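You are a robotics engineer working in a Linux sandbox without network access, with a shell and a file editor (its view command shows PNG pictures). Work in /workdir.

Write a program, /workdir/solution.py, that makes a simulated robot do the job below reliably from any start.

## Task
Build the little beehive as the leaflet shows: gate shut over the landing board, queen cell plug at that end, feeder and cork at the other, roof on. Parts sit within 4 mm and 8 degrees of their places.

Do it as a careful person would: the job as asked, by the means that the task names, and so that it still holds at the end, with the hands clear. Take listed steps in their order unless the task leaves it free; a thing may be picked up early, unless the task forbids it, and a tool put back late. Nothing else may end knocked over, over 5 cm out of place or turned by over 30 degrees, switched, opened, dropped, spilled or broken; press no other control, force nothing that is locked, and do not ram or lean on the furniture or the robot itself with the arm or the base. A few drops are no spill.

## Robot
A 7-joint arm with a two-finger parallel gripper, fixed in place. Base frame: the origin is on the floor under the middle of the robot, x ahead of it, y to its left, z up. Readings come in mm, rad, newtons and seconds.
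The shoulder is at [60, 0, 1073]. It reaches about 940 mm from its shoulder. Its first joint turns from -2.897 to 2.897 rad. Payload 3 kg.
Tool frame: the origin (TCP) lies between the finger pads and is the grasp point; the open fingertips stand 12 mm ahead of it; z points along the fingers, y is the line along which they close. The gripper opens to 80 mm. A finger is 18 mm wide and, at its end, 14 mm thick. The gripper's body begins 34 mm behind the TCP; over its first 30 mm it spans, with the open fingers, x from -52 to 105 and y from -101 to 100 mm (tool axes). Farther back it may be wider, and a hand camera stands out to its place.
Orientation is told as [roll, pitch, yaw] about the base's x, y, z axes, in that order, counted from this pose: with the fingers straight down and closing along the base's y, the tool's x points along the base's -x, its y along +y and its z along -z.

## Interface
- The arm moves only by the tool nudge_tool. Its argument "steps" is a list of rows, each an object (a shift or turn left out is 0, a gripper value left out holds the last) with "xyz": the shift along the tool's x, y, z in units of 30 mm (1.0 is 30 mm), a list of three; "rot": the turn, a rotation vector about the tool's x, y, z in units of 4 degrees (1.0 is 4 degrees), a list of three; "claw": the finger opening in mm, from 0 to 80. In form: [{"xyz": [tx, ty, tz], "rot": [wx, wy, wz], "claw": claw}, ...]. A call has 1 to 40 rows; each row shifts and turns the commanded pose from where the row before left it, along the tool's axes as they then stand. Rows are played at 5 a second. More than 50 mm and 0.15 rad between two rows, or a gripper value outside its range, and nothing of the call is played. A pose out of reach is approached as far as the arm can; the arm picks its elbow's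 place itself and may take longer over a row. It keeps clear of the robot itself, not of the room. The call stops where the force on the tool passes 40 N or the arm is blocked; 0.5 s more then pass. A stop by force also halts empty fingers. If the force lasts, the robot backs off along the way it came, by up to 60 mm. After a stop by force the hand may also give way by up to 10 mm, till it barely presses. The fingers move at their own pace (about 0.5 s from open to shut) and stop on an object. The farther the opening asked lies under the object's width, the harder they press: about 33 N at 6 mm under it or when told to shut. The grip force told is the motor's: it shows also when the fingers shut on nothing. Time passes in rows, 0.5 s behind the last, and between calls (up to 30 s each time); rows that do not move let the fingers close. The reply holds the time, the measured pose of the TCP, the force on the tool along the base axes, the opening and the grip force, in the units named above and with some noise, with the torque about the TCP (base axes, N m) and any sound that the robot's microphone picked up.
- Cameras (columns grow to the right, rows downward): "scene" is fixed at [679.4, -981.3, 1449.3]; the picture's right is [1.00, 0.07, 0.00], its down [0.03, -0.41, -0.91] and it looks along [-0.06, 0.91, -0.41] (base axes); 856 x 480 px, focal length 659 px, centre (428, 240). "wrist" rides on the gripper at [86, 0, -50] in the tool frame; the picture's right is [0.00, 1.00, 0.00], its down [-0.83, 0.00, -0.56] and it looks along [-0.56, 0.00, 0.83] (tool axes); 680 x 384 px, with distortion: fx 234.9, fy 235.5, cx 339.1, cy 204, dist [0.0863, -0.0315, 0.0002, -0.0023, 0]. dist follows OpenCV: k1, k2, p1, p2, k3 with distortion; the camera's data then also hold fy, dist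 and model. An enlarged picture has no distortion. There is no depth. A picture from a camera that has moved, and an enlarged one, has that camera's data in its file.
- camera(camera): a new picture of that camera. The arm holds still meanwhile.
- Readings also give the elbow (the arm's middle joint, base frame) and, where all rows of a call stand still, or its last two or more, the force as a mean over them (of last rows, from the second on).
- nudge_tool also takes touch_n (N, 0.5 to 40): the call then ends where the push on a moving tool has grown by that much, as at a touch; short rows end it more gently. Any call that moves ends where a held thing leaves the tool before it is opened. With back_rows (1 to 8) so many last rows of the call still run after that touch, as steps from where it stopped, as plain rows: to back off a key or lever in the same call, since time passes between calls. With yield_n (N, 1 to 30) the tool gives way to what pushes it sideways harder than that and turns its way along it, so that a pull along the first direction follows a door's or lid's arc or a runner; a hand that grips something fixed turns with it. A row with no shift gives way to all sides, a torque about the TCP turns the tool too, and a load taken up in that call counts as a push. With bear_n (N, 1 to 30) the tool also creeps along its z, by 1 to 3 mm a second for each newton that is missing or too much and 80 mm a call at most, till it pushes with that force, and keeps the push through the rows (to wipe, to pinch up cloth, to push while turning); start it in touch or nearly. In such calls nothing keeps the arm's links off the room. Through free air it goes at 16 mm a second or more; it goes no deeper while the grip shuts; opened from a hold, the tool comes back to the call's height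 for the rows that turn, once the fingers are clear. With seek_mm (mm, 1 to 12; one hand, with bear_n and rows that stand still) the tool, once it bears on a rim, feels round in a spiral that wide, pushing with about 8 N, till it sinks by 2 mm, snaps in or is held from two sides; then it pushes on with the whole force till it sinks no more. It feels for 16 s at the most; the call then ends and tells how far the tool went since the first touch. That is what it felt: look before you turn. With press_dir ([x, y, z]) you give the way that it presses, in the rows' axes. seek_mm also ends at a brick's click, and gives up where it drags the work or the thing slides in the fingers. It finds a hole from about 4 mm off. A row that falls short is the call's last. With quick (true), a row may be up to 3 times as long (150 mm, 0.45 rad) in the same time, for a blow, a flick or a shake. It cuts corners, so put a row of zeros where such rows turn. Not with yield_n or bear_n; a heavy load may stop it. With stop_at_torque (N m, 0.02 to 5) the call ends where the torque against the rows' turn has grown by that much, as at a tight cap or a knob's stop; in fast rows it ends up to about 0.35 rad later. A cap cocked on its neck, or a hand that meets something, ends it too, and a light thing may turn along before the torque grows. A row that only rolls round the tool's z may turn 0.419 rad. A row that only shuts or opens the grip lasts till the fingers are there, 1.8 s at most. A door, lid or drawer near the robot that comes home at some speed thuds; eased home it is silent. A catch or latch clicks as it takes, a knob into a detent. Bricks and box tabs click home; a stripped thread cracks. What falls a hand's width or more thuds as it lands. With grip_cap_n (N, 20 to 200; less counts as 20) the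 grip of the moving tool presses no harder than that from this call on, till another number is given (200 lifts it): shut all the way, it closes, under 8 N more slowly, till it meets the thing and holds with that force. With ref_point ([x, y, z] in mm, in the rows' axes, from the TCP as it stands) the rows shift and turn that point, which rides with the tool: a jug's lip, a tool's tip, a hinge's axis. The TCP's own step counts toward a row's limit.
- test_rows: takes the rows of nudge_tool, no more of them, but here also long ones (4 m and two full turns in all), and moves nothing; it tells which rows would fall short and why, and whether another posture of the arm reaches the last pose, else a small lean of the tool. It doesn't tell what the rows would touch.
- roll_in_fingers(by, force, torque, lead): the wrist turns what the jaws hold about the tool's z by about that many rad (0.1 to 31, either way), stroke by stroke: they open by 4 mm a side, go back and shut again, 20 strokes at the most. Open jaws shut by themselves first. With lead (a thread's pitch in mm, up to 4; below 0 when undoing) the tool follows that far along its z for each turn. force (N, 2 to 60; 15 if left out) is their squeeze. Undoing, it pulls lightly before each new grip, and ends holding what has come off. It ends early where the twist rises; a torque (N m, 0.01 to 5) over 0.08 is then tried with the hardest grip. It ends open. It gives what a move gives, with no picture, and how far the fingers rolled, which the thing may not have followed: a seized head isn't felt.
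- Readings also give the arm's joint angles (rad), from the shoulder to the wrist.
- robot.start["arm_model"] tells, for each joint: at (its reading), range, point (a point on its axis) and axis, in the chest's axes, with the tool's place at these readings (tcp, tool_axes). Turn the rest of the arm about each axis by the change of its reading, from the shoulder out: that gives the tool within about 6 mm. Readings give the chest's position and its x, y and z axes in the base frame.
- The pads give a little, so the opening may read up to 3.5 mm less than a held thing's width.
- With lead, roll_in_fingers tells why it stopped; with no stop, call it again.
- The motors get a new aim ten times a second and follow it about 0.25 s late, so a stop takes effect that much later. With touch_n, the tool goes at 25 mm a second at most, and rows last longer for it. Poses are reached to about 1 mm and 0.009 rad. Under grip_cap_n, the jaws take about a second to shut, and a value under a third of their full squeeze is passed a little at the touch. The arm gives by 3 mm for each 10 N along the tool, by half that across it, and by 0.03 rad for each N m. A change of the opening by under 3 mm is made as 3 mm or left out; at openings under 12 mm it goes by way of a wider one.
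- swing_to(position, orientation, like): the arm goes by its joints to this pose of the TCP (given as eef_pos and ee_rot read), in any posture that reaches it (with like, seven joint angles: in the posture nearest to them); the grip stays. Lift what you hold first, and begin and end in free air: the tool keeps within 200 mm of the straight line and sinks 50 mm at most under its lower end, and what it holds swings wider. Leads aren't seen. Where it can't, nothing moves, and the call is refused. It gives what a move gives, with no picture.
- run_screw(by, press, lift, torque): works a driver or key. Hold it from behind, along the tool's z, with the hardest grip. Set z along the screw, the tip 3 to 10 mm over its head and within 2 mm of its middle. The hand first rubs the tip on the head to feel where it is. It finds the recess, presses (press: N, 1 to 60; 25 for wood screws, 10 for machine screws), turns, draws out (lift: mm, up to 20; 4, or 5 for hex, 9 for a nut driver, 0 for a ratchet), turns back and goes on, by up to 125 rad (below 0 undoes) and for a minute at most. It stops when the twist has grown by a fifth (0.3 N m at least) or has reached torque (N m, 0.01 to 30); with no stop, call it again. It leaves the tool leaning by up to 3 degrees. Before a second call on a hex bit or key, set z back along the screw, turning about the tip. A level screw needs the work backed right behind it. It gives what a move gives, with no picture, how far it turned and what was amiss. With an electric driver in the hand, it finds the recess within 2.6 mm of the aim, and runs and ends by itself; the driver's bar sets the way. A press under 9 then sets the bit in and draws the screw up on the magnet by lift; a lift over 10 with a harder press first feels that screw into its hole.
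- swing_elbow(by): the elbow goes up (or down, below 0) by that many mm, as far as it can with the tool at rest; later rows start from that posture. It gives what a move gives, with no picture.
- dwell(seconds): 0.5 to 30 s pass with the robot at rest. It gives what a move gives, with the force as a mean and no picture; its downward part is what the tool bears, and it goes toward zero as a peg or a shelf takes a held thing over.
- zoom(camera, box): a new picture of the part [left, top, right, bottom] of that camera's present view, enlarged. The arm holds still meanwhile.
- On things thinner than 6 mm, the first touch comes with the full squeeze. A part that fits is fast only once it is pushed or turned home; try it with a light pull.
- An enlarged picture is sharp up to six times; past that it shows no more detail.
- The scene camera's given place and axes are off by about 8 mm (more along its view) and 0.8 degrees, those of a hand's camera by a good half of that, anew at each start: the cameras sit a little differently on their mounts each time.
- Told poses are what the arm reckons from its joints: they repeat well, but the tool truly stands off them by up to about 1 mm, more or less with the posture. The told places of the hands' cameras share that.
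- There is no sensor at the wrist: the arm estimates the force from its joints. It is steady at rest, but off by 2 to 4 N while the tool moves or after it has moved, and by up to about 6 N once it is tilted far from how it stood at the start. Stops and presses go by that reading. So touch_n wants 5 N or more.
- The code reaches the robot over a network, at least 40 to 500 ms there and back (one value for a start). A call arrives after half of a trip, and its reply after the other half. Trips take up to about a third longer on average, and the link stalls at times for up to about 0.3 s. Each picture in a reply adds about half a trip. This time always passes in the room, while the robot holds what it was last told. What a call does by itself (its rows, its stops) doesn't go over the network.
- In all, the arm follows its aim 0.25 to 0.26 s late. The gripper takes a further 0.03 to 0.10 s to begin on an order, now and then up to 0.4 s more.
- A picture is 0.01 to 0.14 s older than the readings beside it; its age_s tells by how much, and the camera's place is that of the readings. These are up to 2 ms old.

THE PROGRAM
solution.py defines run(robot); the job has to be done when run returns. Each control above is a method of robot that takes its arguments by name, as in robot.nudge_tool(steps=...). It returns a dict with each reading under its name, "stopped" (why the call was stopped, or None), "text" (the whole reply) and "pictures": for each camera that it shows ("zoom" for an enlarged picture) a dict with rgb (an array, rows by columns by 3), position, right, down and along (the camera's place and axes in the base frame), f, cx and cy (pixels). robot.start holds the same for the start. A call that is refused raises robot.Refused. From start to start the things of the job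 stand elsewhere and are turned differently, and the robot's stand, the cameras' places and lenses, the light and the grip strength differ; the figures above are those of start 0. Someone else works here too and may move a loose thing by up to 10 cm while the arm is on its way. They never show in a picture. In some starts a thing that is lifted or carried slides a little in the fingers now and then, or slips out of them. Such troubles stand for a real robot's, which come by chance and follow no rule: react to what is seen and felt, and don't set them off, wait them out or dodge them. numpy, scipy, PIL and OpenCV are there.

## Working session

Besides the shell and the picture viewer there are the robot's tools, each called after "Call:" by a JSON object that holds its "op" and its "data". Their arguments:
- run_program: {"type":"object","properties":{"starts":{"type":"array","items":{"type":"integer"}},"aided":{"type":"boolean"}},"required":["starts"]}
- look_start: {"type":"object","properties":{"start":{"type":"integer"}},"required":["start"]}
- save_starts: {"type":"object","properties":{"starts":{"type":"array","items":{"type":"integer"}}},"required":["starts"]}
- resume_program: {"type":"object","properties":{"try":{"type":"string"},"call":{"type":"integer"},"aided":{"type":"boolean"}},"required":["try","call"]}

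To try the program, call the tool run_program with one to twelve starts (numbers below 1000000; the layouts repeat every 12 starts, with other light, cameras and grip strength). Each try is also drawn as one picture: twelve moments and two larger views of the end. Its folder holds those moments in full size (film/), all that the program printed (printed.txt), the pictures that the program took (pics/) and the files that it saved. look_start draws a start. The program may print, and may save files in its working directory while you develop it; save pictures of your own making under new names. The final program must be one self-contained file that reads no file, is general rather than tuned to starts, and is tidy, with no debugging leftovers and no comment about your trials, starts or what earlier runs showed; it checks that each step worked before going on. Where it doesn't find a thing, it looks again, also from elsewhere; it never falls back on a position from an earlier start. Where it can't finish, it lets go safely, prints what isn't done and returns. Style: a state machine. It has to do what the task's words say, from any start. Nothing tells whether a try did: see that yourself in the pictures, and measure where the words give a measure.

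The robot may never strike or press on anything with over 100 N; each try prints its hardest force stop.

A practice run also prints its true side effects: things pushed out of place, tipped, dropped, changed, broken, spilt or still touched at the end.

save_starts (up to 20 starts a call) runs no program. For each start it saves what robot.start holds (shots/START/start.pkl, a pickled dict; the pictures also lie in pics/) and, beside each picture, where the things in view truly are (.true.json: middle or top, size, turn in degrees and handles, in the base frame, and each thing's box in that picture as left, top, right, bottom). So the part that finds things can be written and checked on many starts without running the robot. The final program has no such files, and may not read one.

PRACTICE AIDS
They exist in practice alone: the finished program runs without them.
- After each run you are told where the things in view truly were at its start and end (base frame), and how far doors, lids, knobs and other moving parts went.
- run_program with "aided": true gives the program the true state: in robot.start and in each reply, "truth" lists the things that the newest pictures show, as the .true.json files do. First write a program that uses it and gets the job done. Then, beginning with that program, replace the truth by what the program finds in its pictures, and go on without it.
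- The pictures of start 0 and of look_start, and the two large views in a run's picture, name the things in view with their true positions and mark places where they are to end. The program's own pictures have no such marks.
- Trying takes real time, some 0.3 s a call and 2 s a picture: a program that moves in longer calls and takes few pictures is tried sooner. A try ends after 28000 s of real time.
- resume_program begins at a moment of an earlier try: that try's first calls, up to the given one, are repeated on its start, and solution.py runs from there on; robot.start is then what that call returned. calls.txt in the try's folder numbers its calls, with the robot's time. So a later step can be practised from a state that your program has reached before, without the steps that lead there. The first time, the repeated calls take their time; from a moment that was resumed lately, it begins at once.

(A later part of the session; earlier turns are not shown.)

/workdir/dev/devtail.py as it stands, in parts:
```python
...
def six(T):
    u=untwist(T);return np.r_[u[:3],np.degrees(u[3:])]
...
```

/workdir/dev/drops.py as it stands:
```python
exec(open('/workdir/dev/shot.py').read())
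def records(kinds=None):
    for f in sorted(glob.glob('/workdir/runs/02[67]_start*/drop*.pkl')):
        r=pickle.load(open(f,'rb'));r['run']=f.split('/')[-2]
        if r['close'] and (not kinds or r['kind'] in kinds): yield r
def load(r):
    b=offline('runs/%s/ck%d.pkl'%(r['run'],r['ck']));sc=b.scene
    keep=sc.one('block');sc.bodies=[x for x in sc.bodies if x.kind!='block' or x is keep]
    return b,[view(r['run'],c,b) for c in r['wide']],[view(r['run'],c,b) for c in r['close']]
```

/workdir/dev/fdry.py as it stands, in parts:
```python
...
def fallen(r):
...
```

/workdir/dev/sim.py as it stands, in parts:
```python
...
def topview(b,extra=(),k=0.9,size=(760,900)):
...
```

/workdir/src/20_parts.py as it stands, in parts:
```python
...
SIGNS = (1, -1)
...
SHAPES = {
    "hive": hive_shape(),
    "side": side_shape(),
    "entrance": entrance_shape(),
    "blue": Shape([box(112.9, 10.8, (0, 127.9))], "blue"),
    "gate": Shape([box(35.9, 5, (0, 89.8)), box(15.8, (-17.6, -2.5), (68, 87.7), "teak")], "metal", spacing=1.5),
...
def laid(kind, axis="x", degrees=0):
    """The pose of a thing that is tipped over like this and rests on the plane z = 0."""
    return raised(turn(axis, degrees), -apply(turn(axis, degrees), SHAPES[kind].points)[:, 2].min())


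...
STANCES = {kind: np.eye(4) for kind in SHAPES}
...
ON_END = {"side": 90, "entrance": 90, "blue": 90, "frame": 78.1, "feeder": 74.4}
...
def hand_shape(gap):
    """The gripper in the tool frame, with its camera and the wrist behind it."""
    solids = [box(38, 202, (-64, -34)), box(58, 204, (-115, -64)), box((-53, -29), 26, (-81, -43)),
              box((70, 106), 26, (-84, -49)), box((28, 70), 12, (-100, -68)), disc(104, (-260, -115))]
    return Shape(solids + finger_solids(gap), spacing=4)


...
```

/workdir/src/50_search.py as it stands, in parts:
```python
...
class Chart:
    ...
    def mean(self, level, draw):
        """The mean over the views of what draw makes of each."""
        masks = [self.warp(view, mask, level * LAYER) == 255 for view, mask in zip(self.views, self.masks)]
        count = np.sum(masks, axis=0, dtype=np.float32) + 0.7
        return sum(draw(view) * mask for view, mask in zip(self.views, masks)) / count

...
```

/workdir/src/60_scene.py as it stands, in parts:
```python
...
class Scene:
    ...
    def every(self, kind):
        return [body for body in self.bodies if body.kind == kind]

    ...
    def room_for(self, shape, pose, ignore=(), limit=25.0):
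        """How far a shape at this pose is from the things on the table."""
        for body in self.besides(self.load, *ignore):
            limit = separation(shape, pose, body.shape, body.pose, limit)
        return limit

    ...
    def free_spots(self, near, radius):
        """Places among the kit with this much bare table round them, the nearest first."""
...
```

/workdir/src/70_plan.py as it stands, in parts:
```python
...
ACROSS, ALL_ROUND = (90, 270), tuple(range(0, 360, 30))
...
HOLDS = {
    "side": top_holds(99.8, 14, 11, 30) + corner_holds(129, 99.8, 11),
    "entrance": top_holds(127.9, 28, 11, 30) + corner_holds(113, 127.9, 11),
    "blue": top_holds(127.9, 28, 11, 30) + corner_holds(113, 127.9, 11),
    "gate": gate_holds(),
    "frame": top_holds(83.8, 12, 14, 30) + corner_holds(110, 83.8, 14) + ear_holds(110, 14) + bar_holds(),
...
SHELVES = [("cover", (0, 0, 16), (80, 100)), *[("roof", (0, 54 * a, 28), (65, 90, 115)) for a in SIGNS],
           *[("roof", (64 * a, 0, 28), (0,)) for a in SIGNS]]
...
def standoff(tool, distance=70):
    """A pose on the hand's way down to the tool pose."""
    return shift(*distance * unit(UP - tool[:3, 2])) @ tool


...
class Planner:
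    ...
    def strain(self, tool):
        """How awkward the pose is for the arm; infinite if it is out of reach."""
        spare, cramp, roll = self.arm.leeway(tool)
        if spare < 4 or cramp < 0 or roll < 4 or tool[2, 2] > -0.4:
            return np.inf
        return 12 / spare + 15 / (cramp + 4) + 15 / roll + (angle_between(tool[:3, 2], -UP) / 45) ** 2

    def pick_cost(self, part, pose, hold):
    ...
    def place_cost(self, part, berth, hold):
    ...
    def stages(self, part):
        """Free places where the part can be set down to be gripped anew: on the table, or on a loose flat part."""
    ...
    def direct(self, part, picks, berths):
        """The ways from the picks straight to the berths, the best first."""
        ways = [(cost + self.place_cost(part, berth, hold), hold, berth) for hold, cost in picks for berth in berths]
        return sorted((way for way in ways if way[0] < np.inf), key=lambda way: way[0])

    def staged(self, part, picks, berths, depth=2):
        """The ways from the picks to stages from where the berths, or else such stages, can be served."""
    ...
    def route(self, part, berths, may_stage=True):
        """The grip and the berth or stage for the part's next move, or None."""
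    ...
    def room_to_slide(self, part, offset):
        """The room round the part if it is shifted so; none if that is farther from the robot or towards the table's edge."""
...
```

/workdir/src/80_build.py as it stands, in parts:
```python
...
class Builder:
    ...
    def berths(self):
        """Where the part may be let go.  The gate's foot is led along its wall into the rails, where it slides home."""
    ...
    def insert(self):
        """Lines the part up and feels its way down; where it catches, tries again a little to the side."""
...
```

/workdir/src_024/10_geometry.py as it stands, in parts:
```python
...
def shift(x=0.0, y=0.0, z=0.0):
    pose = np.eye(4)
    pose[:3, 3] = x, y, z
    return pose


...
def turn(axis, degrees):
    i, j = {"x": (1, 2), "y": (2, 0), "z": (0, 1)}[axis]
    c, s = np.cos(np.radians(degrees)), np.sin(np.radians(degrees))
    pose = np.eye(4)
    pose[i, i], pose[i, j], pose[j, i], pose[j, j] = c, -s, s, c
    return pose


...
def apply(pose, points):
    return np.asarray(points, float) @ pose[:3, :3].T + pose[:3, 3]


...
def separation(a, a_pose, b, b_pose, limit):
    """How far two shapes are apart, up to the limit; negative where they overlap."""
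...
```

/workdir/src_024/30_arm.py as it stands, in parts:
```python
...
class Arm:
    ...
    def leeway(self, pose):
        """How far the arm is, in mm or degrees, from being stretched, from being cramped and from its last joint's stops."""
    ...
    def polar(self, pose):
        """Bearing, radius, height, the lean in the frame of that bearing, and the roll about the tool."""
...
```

View /tmp/m.png

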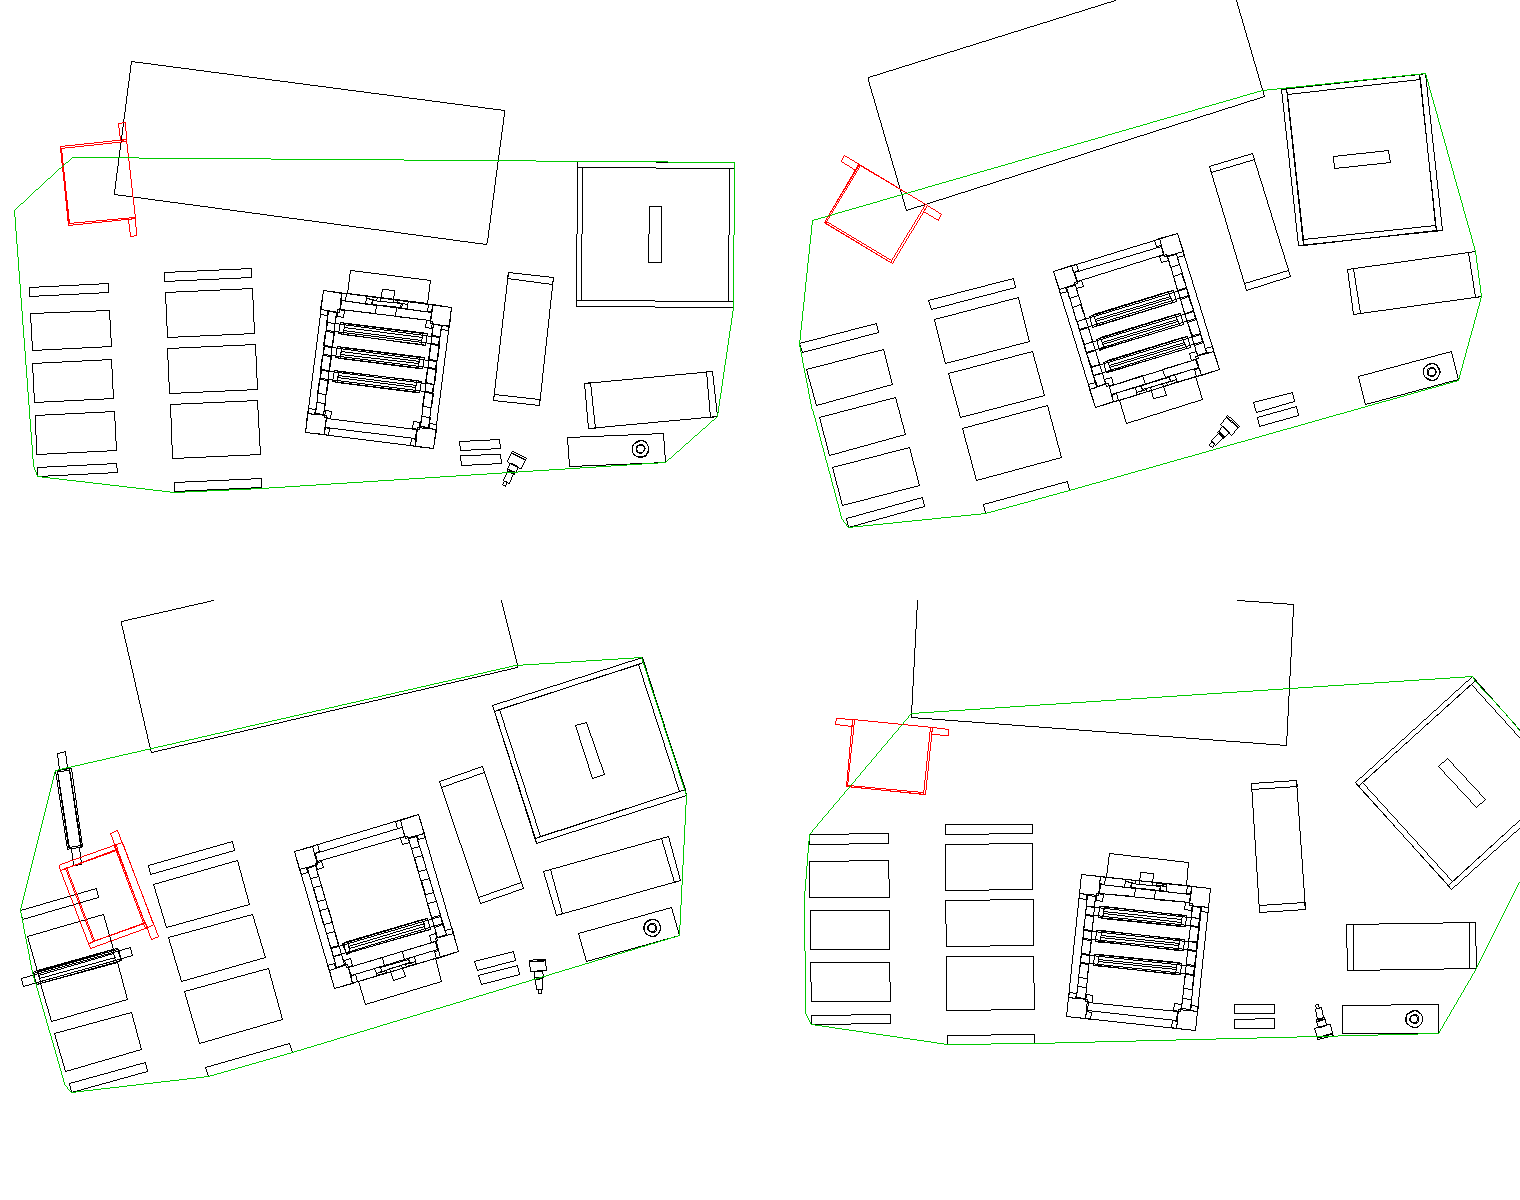

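```bash
cd /workdir; for f in runs/02[0-4]_start*/log.txt; do grep -n -B3 "slipped out" $f | grep -v elbow | sed -e 's/ \+/ /g' | cut -c1-130 | awk -v f=$(basename $(dirname $f)) '{print f": "$0}' | grep -E "STATE|stop|slipped"; done | cut -c1-170 | head -70; echo; for f in runs/02[34]_start*/log.txt; do echo -n "$(basename $(dirname $f) | cut -c10-):$(grep -c 'STATE grasp' $f)/$(grep -c SLID $f)/$(grep -c 'slipped' $f) "; done
```

```text
020_start58: 74-[116 445s] SETBACK the arm did not arrive (stopped in row 3: the held thing left the tool; the commanded pose is now the measur
020_start58: 75-[116 445s] STATE recover blue wall
020_start58: 76:[116 445s] SETBACK the blue wall slipped out of the fingers
020_start59: 178-[265 742s] SETBACK the arm did not arrive (stopped in row 8: the held thing left the tool; the commanded pose is now the measu
020_start59: 179-[265 742s] STATE recover third frame
020_start59: 180:[265 742s] SETBACK the third frame slipped out of the fingers
023_start60: 37-[42 344s] SETBACK the arm did not arrive (stopped in row 3: the held thing left the tool; the commanded pose is now the measure
023_start60: 38-[42 344s] STATE recover first side wall
023_start60: 39:[42 344s] SETBACK the first side wall slipped out of the fingers
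023_start62: 197-[260 731s] SETBACK the arm did not arrive (stopped in row 4: the held thing left the tool; the commanded pose is now the measu
023_start62: 198-[260 731s] STATE recover second frame
023_start62: 199:[260 731s] SETBACK the second frame slipped out of the fingers
023_start62: 233-[322 813s] SETBACK the arm did not arrive (stopped in row 3: the held thing left the tool; the commanded pose is now the measu
023_start62: 234-[322 813s] STATE recover third frame
023_start62: 235:[322 813s] SETBACK the third frame slipped out of the fingers
023_start63: 274-[388 930s] SETBACK the arm did not arrive (stopped in row 4: the held thing left the tool; the commanded pose is now the measu
023_start63: 275-[388 930s] STATE recover queen cell plug
023_start63: 276:[388 930s] SETBACK the queen cell plug slipped out of the fingers
024_start72: 167-[222 658s] SETBACK the arm did not arrive (stopped in row 29: the held thing left the tool; the commanded pose is now the meas
024_start72: 168-[222 658s] STATE recover gate
024_start72: 169:[222 658s] SETBACK the gate slipped out of the fingers
024_start74: 90-[114 476s] SETBACK the arm did not arrive (stopped in row 3: the held thing left the tool; the commanded pose is now the measur
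024_start74: 91-[114 476s] STATE recover second side wall
024_start74: 92:[114 476s] SETBACK the second side wall slipped out of the fingers
024_start75: 38-[45 306s] SETBACK the arm did not arrive (stopped in row 3: the held thing left the tool; the commanded pose is now the measure
024_start75: 39-[45 306s] STATE recover first side wall
024_start75: 40:[45 306s] SETBACK the first side wall slipped out of the fingers
024_start75: 258-[344 802s] STATE carry first cover
024_start75: 259:[344 802s] SETBACK the first cover slipped out of the fingers
024_start80: 167-[213 648s] SETBACK the arm did not arrive (stopped in row 5: the held thing left the tool; the commanded pose is now the measu
024_start80: 168-[213 648s] STATE recover first frame
024_start80: 169:[213 648s] SETBACK the first frame slipped out of the fingers
024_start82: 164-[207 570s] SETBACK the arm did not arrive (stopped in row 3: the held thing left the tool; the commanded pose is now the measu
024_start82: 165-[207 570s] STATE recover first frame
024_start82: 166:[207 570s] SETBACK the first frame slipped out of the fingers
024_start83: 182-[237 631s] SETBACK the arm did not arrive (stopped in row 1: the held thing left the tool; the commanded pose is now the measu
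024_start83: 183-[237 631s] STATE recover first frame
024_start83: 184:[237 631s] SETBACK the first frame slipped out of the fingers

60:17/4/1 61:6/0/0 62:18/1/2 63:13/2/1 64:15/5/0 65:4/0/0 66:15/4/0 67:15/1/0 68:7/0/0 69:16/3/0 70:2/0/0 71:18/1/0 72:8/1/1 73:16/0/0 74:21/2/1 75:17/2/2 76:16/0/0 77:16/0/0 78:16/1/0 79:16/0/0 80:7/0/1 81:17/0/0 82:18/1/1 83:18/1/1 
```

```bash
cd /workdir; export OMP_NUM_THREADS=1; cat > /tmp/t1.py <<'E'
__name__='x'
exec(open('/workdir/dev/fdry.py').read())
for r in records(['frame','feeder']):
    key=(r['run'][-2:],r['ck'])
    if key not in (('23',208),('22',117)): continue
    b=fallen(r);p=b.part;P=b.planner;sc=b.scene
    if key[0]=='22':
        for i,h in enumerate(HOLDS['frame']):
            tool=p.pose@h.approach;hand=hand_shape(round(h.opening))
            if tool[2,2]<-.4: print(i,six(h.pose).round(),'strain %.1f'%P.strain(tool),'low %.1f'%(apply(tool,hand.points)[:,2].min()-sc.table),'room %.1f'%sc.room_for(hand,tool,[p]),'self %.1f'%min(separation(hand,standoff(tool,d),p.shape,p.pose,9) for d in (0,15,40,70)),'pick %.1f'%P.pick_cost(p,p.pose,h))
        st=list(P.stages(p));print(len(st))
        h=HOLDS['frame'][71]
        print([ (round(P.place_cost(p,s,h),1),s.pose[2,:3].round(1)) for s in st if P.place_cost(p,s,h)<np.inf][:10])
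    else:
        for off in ((0,0),(30,-60),(60,-100),(80,-140),(120,-160)):
            pose=shift(*off)@p.pose
            print(off,round(P.room_to_slide(p,np.r_[off,0]),1),np.hypot(*(apply(pose,p.shape.middle)-b.arm.shoulder)[:2]).round(),[(i,round(P.pick_cost(p,pose,h),1)) for i,h in enumerate(HOLDS[p.kind]) if P.pick_cost(p,pose,h)<np.inf])
E
python3 /tmp/t1.py
```

```text
40 [  71.   10.   80.  -30. -110.  110.] strain inf low -3.4 room -16.7 self 1.6 pick inf
41 [ 71.  10.  80.  88. -24. -24.] strain inf low -4.7 room -16.7 self 1.6 pick inf
42 [  72.   10.   80.  -42. -101.  101.] strain inf low -3.2 room -25.4 self 1.8 pick inf
43 [ 72.  10.  80.  85. -35. -35.] strain inf low -33.4 room -25.4 self 1.8 pick inf
44 [ 72.   9.  80. -51. -92.  92.] strain inf low -13.4 room -23.7 self 3.1 pick inf
45 [ 72.   9.  80.  82. -45. -45.] strain inf low -56.5 room -23.7 self 3.1 pick inf
52 [ -71.   10.   80.  -30.  110. -110.] strain 2.2 low 6.7 room -10.9 self 1.6 pick inf
53 [-71.  10.  80.  88.  24.  24.] strain inf low 6.7 room -10.9 self 1.6 pick inf
54 [ -72.   10.   80.  -42.  101. -101.] strain inf low -8.0 room -4.7 self 1.8 pick inf
55 [-72.  10.  80.  85.  35.  35.] strain inf low 6.5 room -2.3 self 1.8 pick inf
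56 [-72.   9.  80. -51.  92. -92.] strain inf low -32.8 room -7.9 self 3.1 pick inf
57 [-72.   9.  80.  82.  45.  45.] strain inf low 5.7 room -7.9 self 3.1 pick inf
58 [ 52.  18.  60.  91. -91.  52.] strain inf low -5.1 room 8.5 self 1.2 pick inf
59 [ 52.  18.  60.  91.  91. -52.] strain inf low 12.4 room 8.5 self 1.2 pick inf
60 [  52.   18.   60.  101. -101.   42.] strain inf low -32.9 room 8.5 self 1.2 pick inf
61 [ 52.  18.  60. 101. 101. -42.] strain inf low 7.8 room 8.5 self 1.2 pick inf
70 [-52.  18.  60.  91. -91.  52.] strain 1.5 low 2.2 room -8.7 self 1.2 pick inf
71 [-52.  18.  60.  91.  91. -52.] strain 1.5 low 19.7 room 11.5 self 1.2 pick 12.2
72 [ -52.   18.   60.  101. -101.   42.] strain 2.3 low -25.6 room -18.9 self 1.2 pick inf
73 [-52.  18.  60. 101. 101. -42.] strain 2.3 low 15.1 room -18.9 self 1.2 pick inf
144
[]
(0, 0) 8.0 890.0 []
(30, -60) 8 850.0 []
(60, -100) 8 831.0 []
(80, -140) -1.3 808.0 []
(120, -160) 8 815.0 []
```

```bash
cd /workdir; export OMP_NUM_THREADS=1; cat > /tmp/e.py <<'E'
import sys; sys.path.insert(0,'/workdir/dev'); from ed import sub
sub('70_','''    """Grips across an ear of a part that lies on its face, by which it is stood on its other end."""
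    holds = []
    for side, face, lean in itertools.product(SIGNS, SIGNS, (30, 45, 58)):''','''    """Grips across an ear of a part that lies on its face, by which it is moved or stood on its other end."""
    holds = []
    for side, face, lean in itertools.product(SIGNS, SIGNS, (4, 18, 30, 45, 58)):''')
sub('70_','''        spare, cramp, roll = self.arm.leeway(tool)
        if spare < 4 or cramp < 0 or roll < 4 or tool[2, 2] > -0.4:
            return np.inf''','''        if tool[2, 2] > -0.4:
            return np.inf
        spare, cramp, roll = self.arm.leeway(tool)
        if spare < 4 or cramp < 0 or roll < 4:
            return np.inf''')
sub('70_','''            stances += [laid(part.kind, "y", ON_END[part.kind] * side) for side in SIGNS]
''','''            stances += [laid(part.kind, "y", ON_END[part.kind] * side) for side in SIGNS]
            stances += [laid(part.kind, "x", 90 * np.sign(pose[2, 1]))] * (abs(pose[2, 1]) > 0.5)
''')
sub('70_','''    def staged(self, part, picks, berths, depth=2):''','''    def staged(self, part, picks, berths, depth=3):''')
sub('70_','''            return self.staged(part, picks, useful[:12], depth - 1)''','''            return self.staged(part, picks, sorted(useful, key=lambda stage: stage.price)[:16], depth - 1)''')
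E
python3 /tmp/e.py; sed -i 's/\* (abs(pose\[2, 1\]) > 0.5)/if abs(pose[2, 1]) > 0.5 else []/' src/70_plan.py; grep -n "pose\[2, 1\]) > 0.5" src/70_plan.py
(timeout 570 python3 dev/fdry.py 0 frame feeder > /tmp/a.txt 2>&1 & timeout 570 python3 dev/fdry.py 1 frame feeder > /tmp/b.txt 2>&1; wait); cat /tmp/a.txt /tmp/b.txt | grep -v "z[4-9][0-9] up .* place h[01](./.) [01]s" | cut -c1-220
```

```text
233:            stances += [laid(part.kind, "x", 90 * np.sign(pose[2, 1]))] if abs(pose[2, 1]) > 0.5 else []
start12 110 feeder r800 z9 up [-0. -1. -0.] room 3 drag feeder[  6. -81.] drag feeder[-15. -17.] stage h223(11/16) place h19(6/4) 20s
start13 293 feeder r770 z22 up [-0.18 -0.98  0.08] room -0 stage h224(11/11) place h6(4/4) 28s
start14 147 feeder r876 z8 up [ 0. -1. -0.] room -1 FAIL 2s
start15 216 feeder r831 z10 up [ 0.01 -1.    0.  ] room -2 drag feeder[-35. -34.] drag feeder[-12. -11.] drag feeder[ 11. -12.] drag feeder[-11.  12.] drag feeder[ 11. -12.] drag feeder[-11.  12.] drag feeder[ 11. -12.] 
start16 198 feeder r805 z9 up [ 0. -1.  0.] room 6 drag feeder[-58. -10.] drag feeder[-11.  -4.] stage h202(11/14) place h13(4/4) 15s
start17 269 feeder r626 z165 up [-0.63 -0.11  0.77] room -5 place h1(2/3) 1s
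start20 203 feeder r703 z26 up [-0.01 -1.    0.01] room -1 stage h222(14/13) place h6(4/4) 23s
start21 181 feeder r868 z9 up [-0. -1.  0.] room 25 stage h222(10/20) place h21(10/4) 11s
start23 183 frame r587 z59 up [ 0.    0.36 -0.93] room -5 stage h28(11/20) stage h26(10/6) place h0(1/3) 19s
start13 267 frame r642 z20 up [-0.2   0.98  0.04] room -3 stage h86(13/9) place h0(1/4) 3s
start14 121 frame r591 z72 up [-1.  0.  0.] room -1 stage h72(10/12) place h2(5/4) 4s
start22 117 frame r744 z19 up [-0.07  0.98 -0.2 ] room -0 drag frame[7. 9.] drag frame[ 9. -7.] drag frame[-9.  7.] drag frame[ 9. -7.] drag frame[-9.  7.] drag frame[ 9. -7.] drag frame[-9.  7.] LOOP 158s
start23 208 feeder r890 z8 up [ 0. -1.  0.] room 8 FAIL 3s
```

```bash
cd /workdir; export OMP_NUM_THREADS=1; cat > /tmp/t1.py <<'E'
__name__='x'
exec(open('/workdir/dev/fdry.py').read())
ims=[]
for r in records(['frame','feeder']):
    key=(r['run'][-2:],r['ck'])
    if key not in (('15',216),('22',117)): continue
    b=fallen(r);p=b.part;P=b.planner;sc=b.scene
    if key[0]=='15': p.pose=shift(-40,-38)@p.pose
    picks=[(h,P.pick_cost(p,p.pose,h)) for h in HOLDS[p.kind] if P.pick_cost(p,p.pose,h)<np.inf]
    print([(HOLDS[p.kind].index(h),six(h.pose).round(),b.arm.polar(p.pose@h.pose).round(2)) for h,c in picks])
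    st=list(P.stages(p));
    import collections
    print(collections.Counter(tuple(s.pose[2,:3].round(1)) for s in st))
    print('placeable',collections.Counter(tuple(s.pose[2,:3].round(1)) for s in st if any(P.place_cost(p,s,h)<np.inf for h,_ in picks)))
    print('pickable',collections.Counter(tuple(s.pose[2,:3].round(1)) for s in st if any(P.pick_cost(p,s.pose,h)<np.inf for h in HOLDS[p.kind] if h.approach is h.pose)))
    im=topview(b,[(p.shape,p.pose,(0,0,255),'')]+[(SHAPES['cork'],shift(*s),(255,0,0),'') for s in sc.free_spots(p.middle,26)],k=.8,size=(600,760));ims.append(im)
cv2.imwrite('/tmp/m.png',np.hstack(ims))
E
python3 /tmp/t1.py | sed 's/np.float64//g'
```

```text
[(199, array([ 62.,  -5.,  80., -90.,  -3.,   3.]), array([ 49.14, 750.8 , 755.38,   0.04,  -0.05,  39.79])), (201, array([ 64.,  -6.,  80., -89., -14.,  14.]), array([ 49.02, 748.93, 757.01,   0.19,  -0.23,  39.92]))]
Counter({((-1.0), (0.0), (0.3)): 127, ((1.0), (0.0), (0.3)): 127, ((0.0), (0.0), (1.0)): 94, ((0.0), (-1.0), (0.0)): 5})
placeable Counter({((0.0), (-1.0), (0.0)): 2})
pickable Counter({((-1.0), (0.0), (0.3)): 98, ((1.0), (0.0), (0.3)): 98, ((0.0), (0.0), (1.0)): 68, ((0.0), (-1.0), (0.0)): 3})
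[(87, array([-52.,  18.,  60.,  91.,  91., -52.]), array([ 55.25, 691.39, 776.54,   0.72,  -0.01, -96.87]))]
Counter({((-1.0), (0.0), (0.2)): 52, ((1.0), (0.0), (0.2)): 52, ((0.0), (0.0), (1.0)): 40})
placeable Counter()
pickable Counter({((-1.0), (0.0), (0.2)): 44, ((1.0), (0.0), (0.2)): 44, ((0.0), (0.0), (1.0)): 32})
```

View /tmp/m.png

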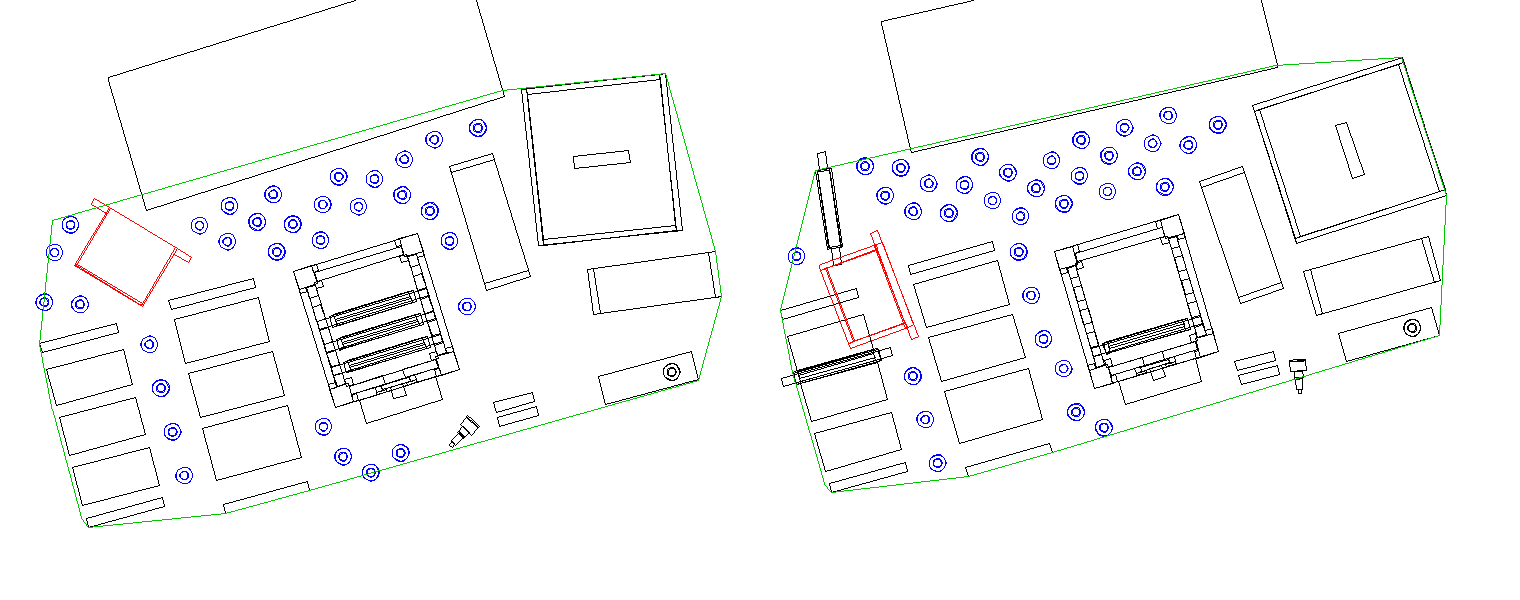

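```bash
cd /workdir; export OMP_NUM_THREADS=1; cat > /tmp/e.py <<'E'
import sys; sys.path.insert(0,'/workdir/dev'); from ed import sub
sub('70_','''SHELVES = [("cover", (0, 0, 16), (80, 100)), *[("roof", (0, 54 * a, 28), (65, 90, 115)) for a in SIGNS],
           *[("roof", (64 * a, 0, 28), (0,)) for a in SIGNS]]
''','''GATE_SHELVES = [("cover", (0, 0, 16), (80, 100)), *[("roof", (0, 54 * a, 28), (65, 90, 115)) for a in SIGNS],
                *[("roof", (64 * a, 0, 28), (0,)) for a in SIGNS]]
PLATE_SHELVES = [("wall rack", (0, y, 18), range(0, 180, 30)) for y in (35, 105, 180)]
''')
sub('70_','''        stances = [STANCES[part.kind]]
        if part.kind in ON_END and pose[2, 2] < 0.9:
''','''        stances, shelves = [STANCES[part.kind]], GATE_SHELVES if part.kind == "gate" else []
        if part.kind in ON_END and pose[2, 2] < 0.9:
            shelves = PLATE_SHELVES
''')
sub('70_','''        places = [shift(*spot) @ turn("z", yaw) for spot in scene.free_spots(pose[:3, 3], 26) for yaw in range(0, 360, 30)]
        if part.kind == "gate":
            places = [body.pose @ shift(*spot) @ turn("z", yaw + 180 * half) for kind, spot, yaws in SHELVES
                      for body in scene.every(kind) for yaw in yaws for half in (0, 1)] + places
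''','''        places = [body.pose @ shift(*spot) @ turn("z", yaw + 180 * half) for kind, spot, yaws in shelves
                  for body in scene.every(kind) for yaw in yaws for half in (0, 1)]
        places += [shift(*spot) @ turn("z", yaw) for spot in scene.free_spots(pose[:3, 3], 26) for yaw in ALL_ROUND]
''')
E
python3 /tmp/e.py
(timeout 570 python3 dev/fdry.py 0 frame feeder > /tmp/a.txt 2>&1 & timeout 570 python3 dev/fdry.py 1 frame feeder > /tmp/b.txt 2>&1; wait); cat /tmp/a.txt /tmp/b.txt | grep -v "z[4-9][0-9] up .* place h[01](./.) [01]s" | cut -c1-220
```

```text
start12 110 feeder r800 z9 up [-0. -1. -0.] room 3 drag feeder[  6. -81.] drag feeder[-15. -17.] stage h223(11/14) place h6(4/4) 26s
start13 293 feeder r770 z22 up [-0.18 -0.98  0.08] room -0 stage h224(11/11) place h6(4/4) 26s
start14 147 feeder r876 z8 up [ 0. -1. -0.] room -1 FAIL 2s
start15 216 feeder r831 z10 up [ 0.01 -1.    0.  ] room -2 drag feeder[-35. -34.] drag feeder[-12. -11.] drag feeder[ 11. -12.] drag feeder[-11.  12.] drag feeder[ 11. -12.] drag feeder[-11.  12.] drag feeder[ 11. -12.] 
start13 267 frame r642 z20 up [-0.2   0.98  0.04] room -3 stage h86(13/9) place h0(1/4) 3s
start14 121 frame r591 z72 up [-1.  0.  0.] room -1 stage h72(10/12) place h2(5/4) 5s
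start22 117 frame r744 z19 up [-0.07  0.98 -0.2 ] room -0 stage h87(12/23) stage h79(13/7) place h1(1/4) 20s
start23 208 feeder r890 z8 up [ 0. -1.  0.] room 8 FAIL 3s
```

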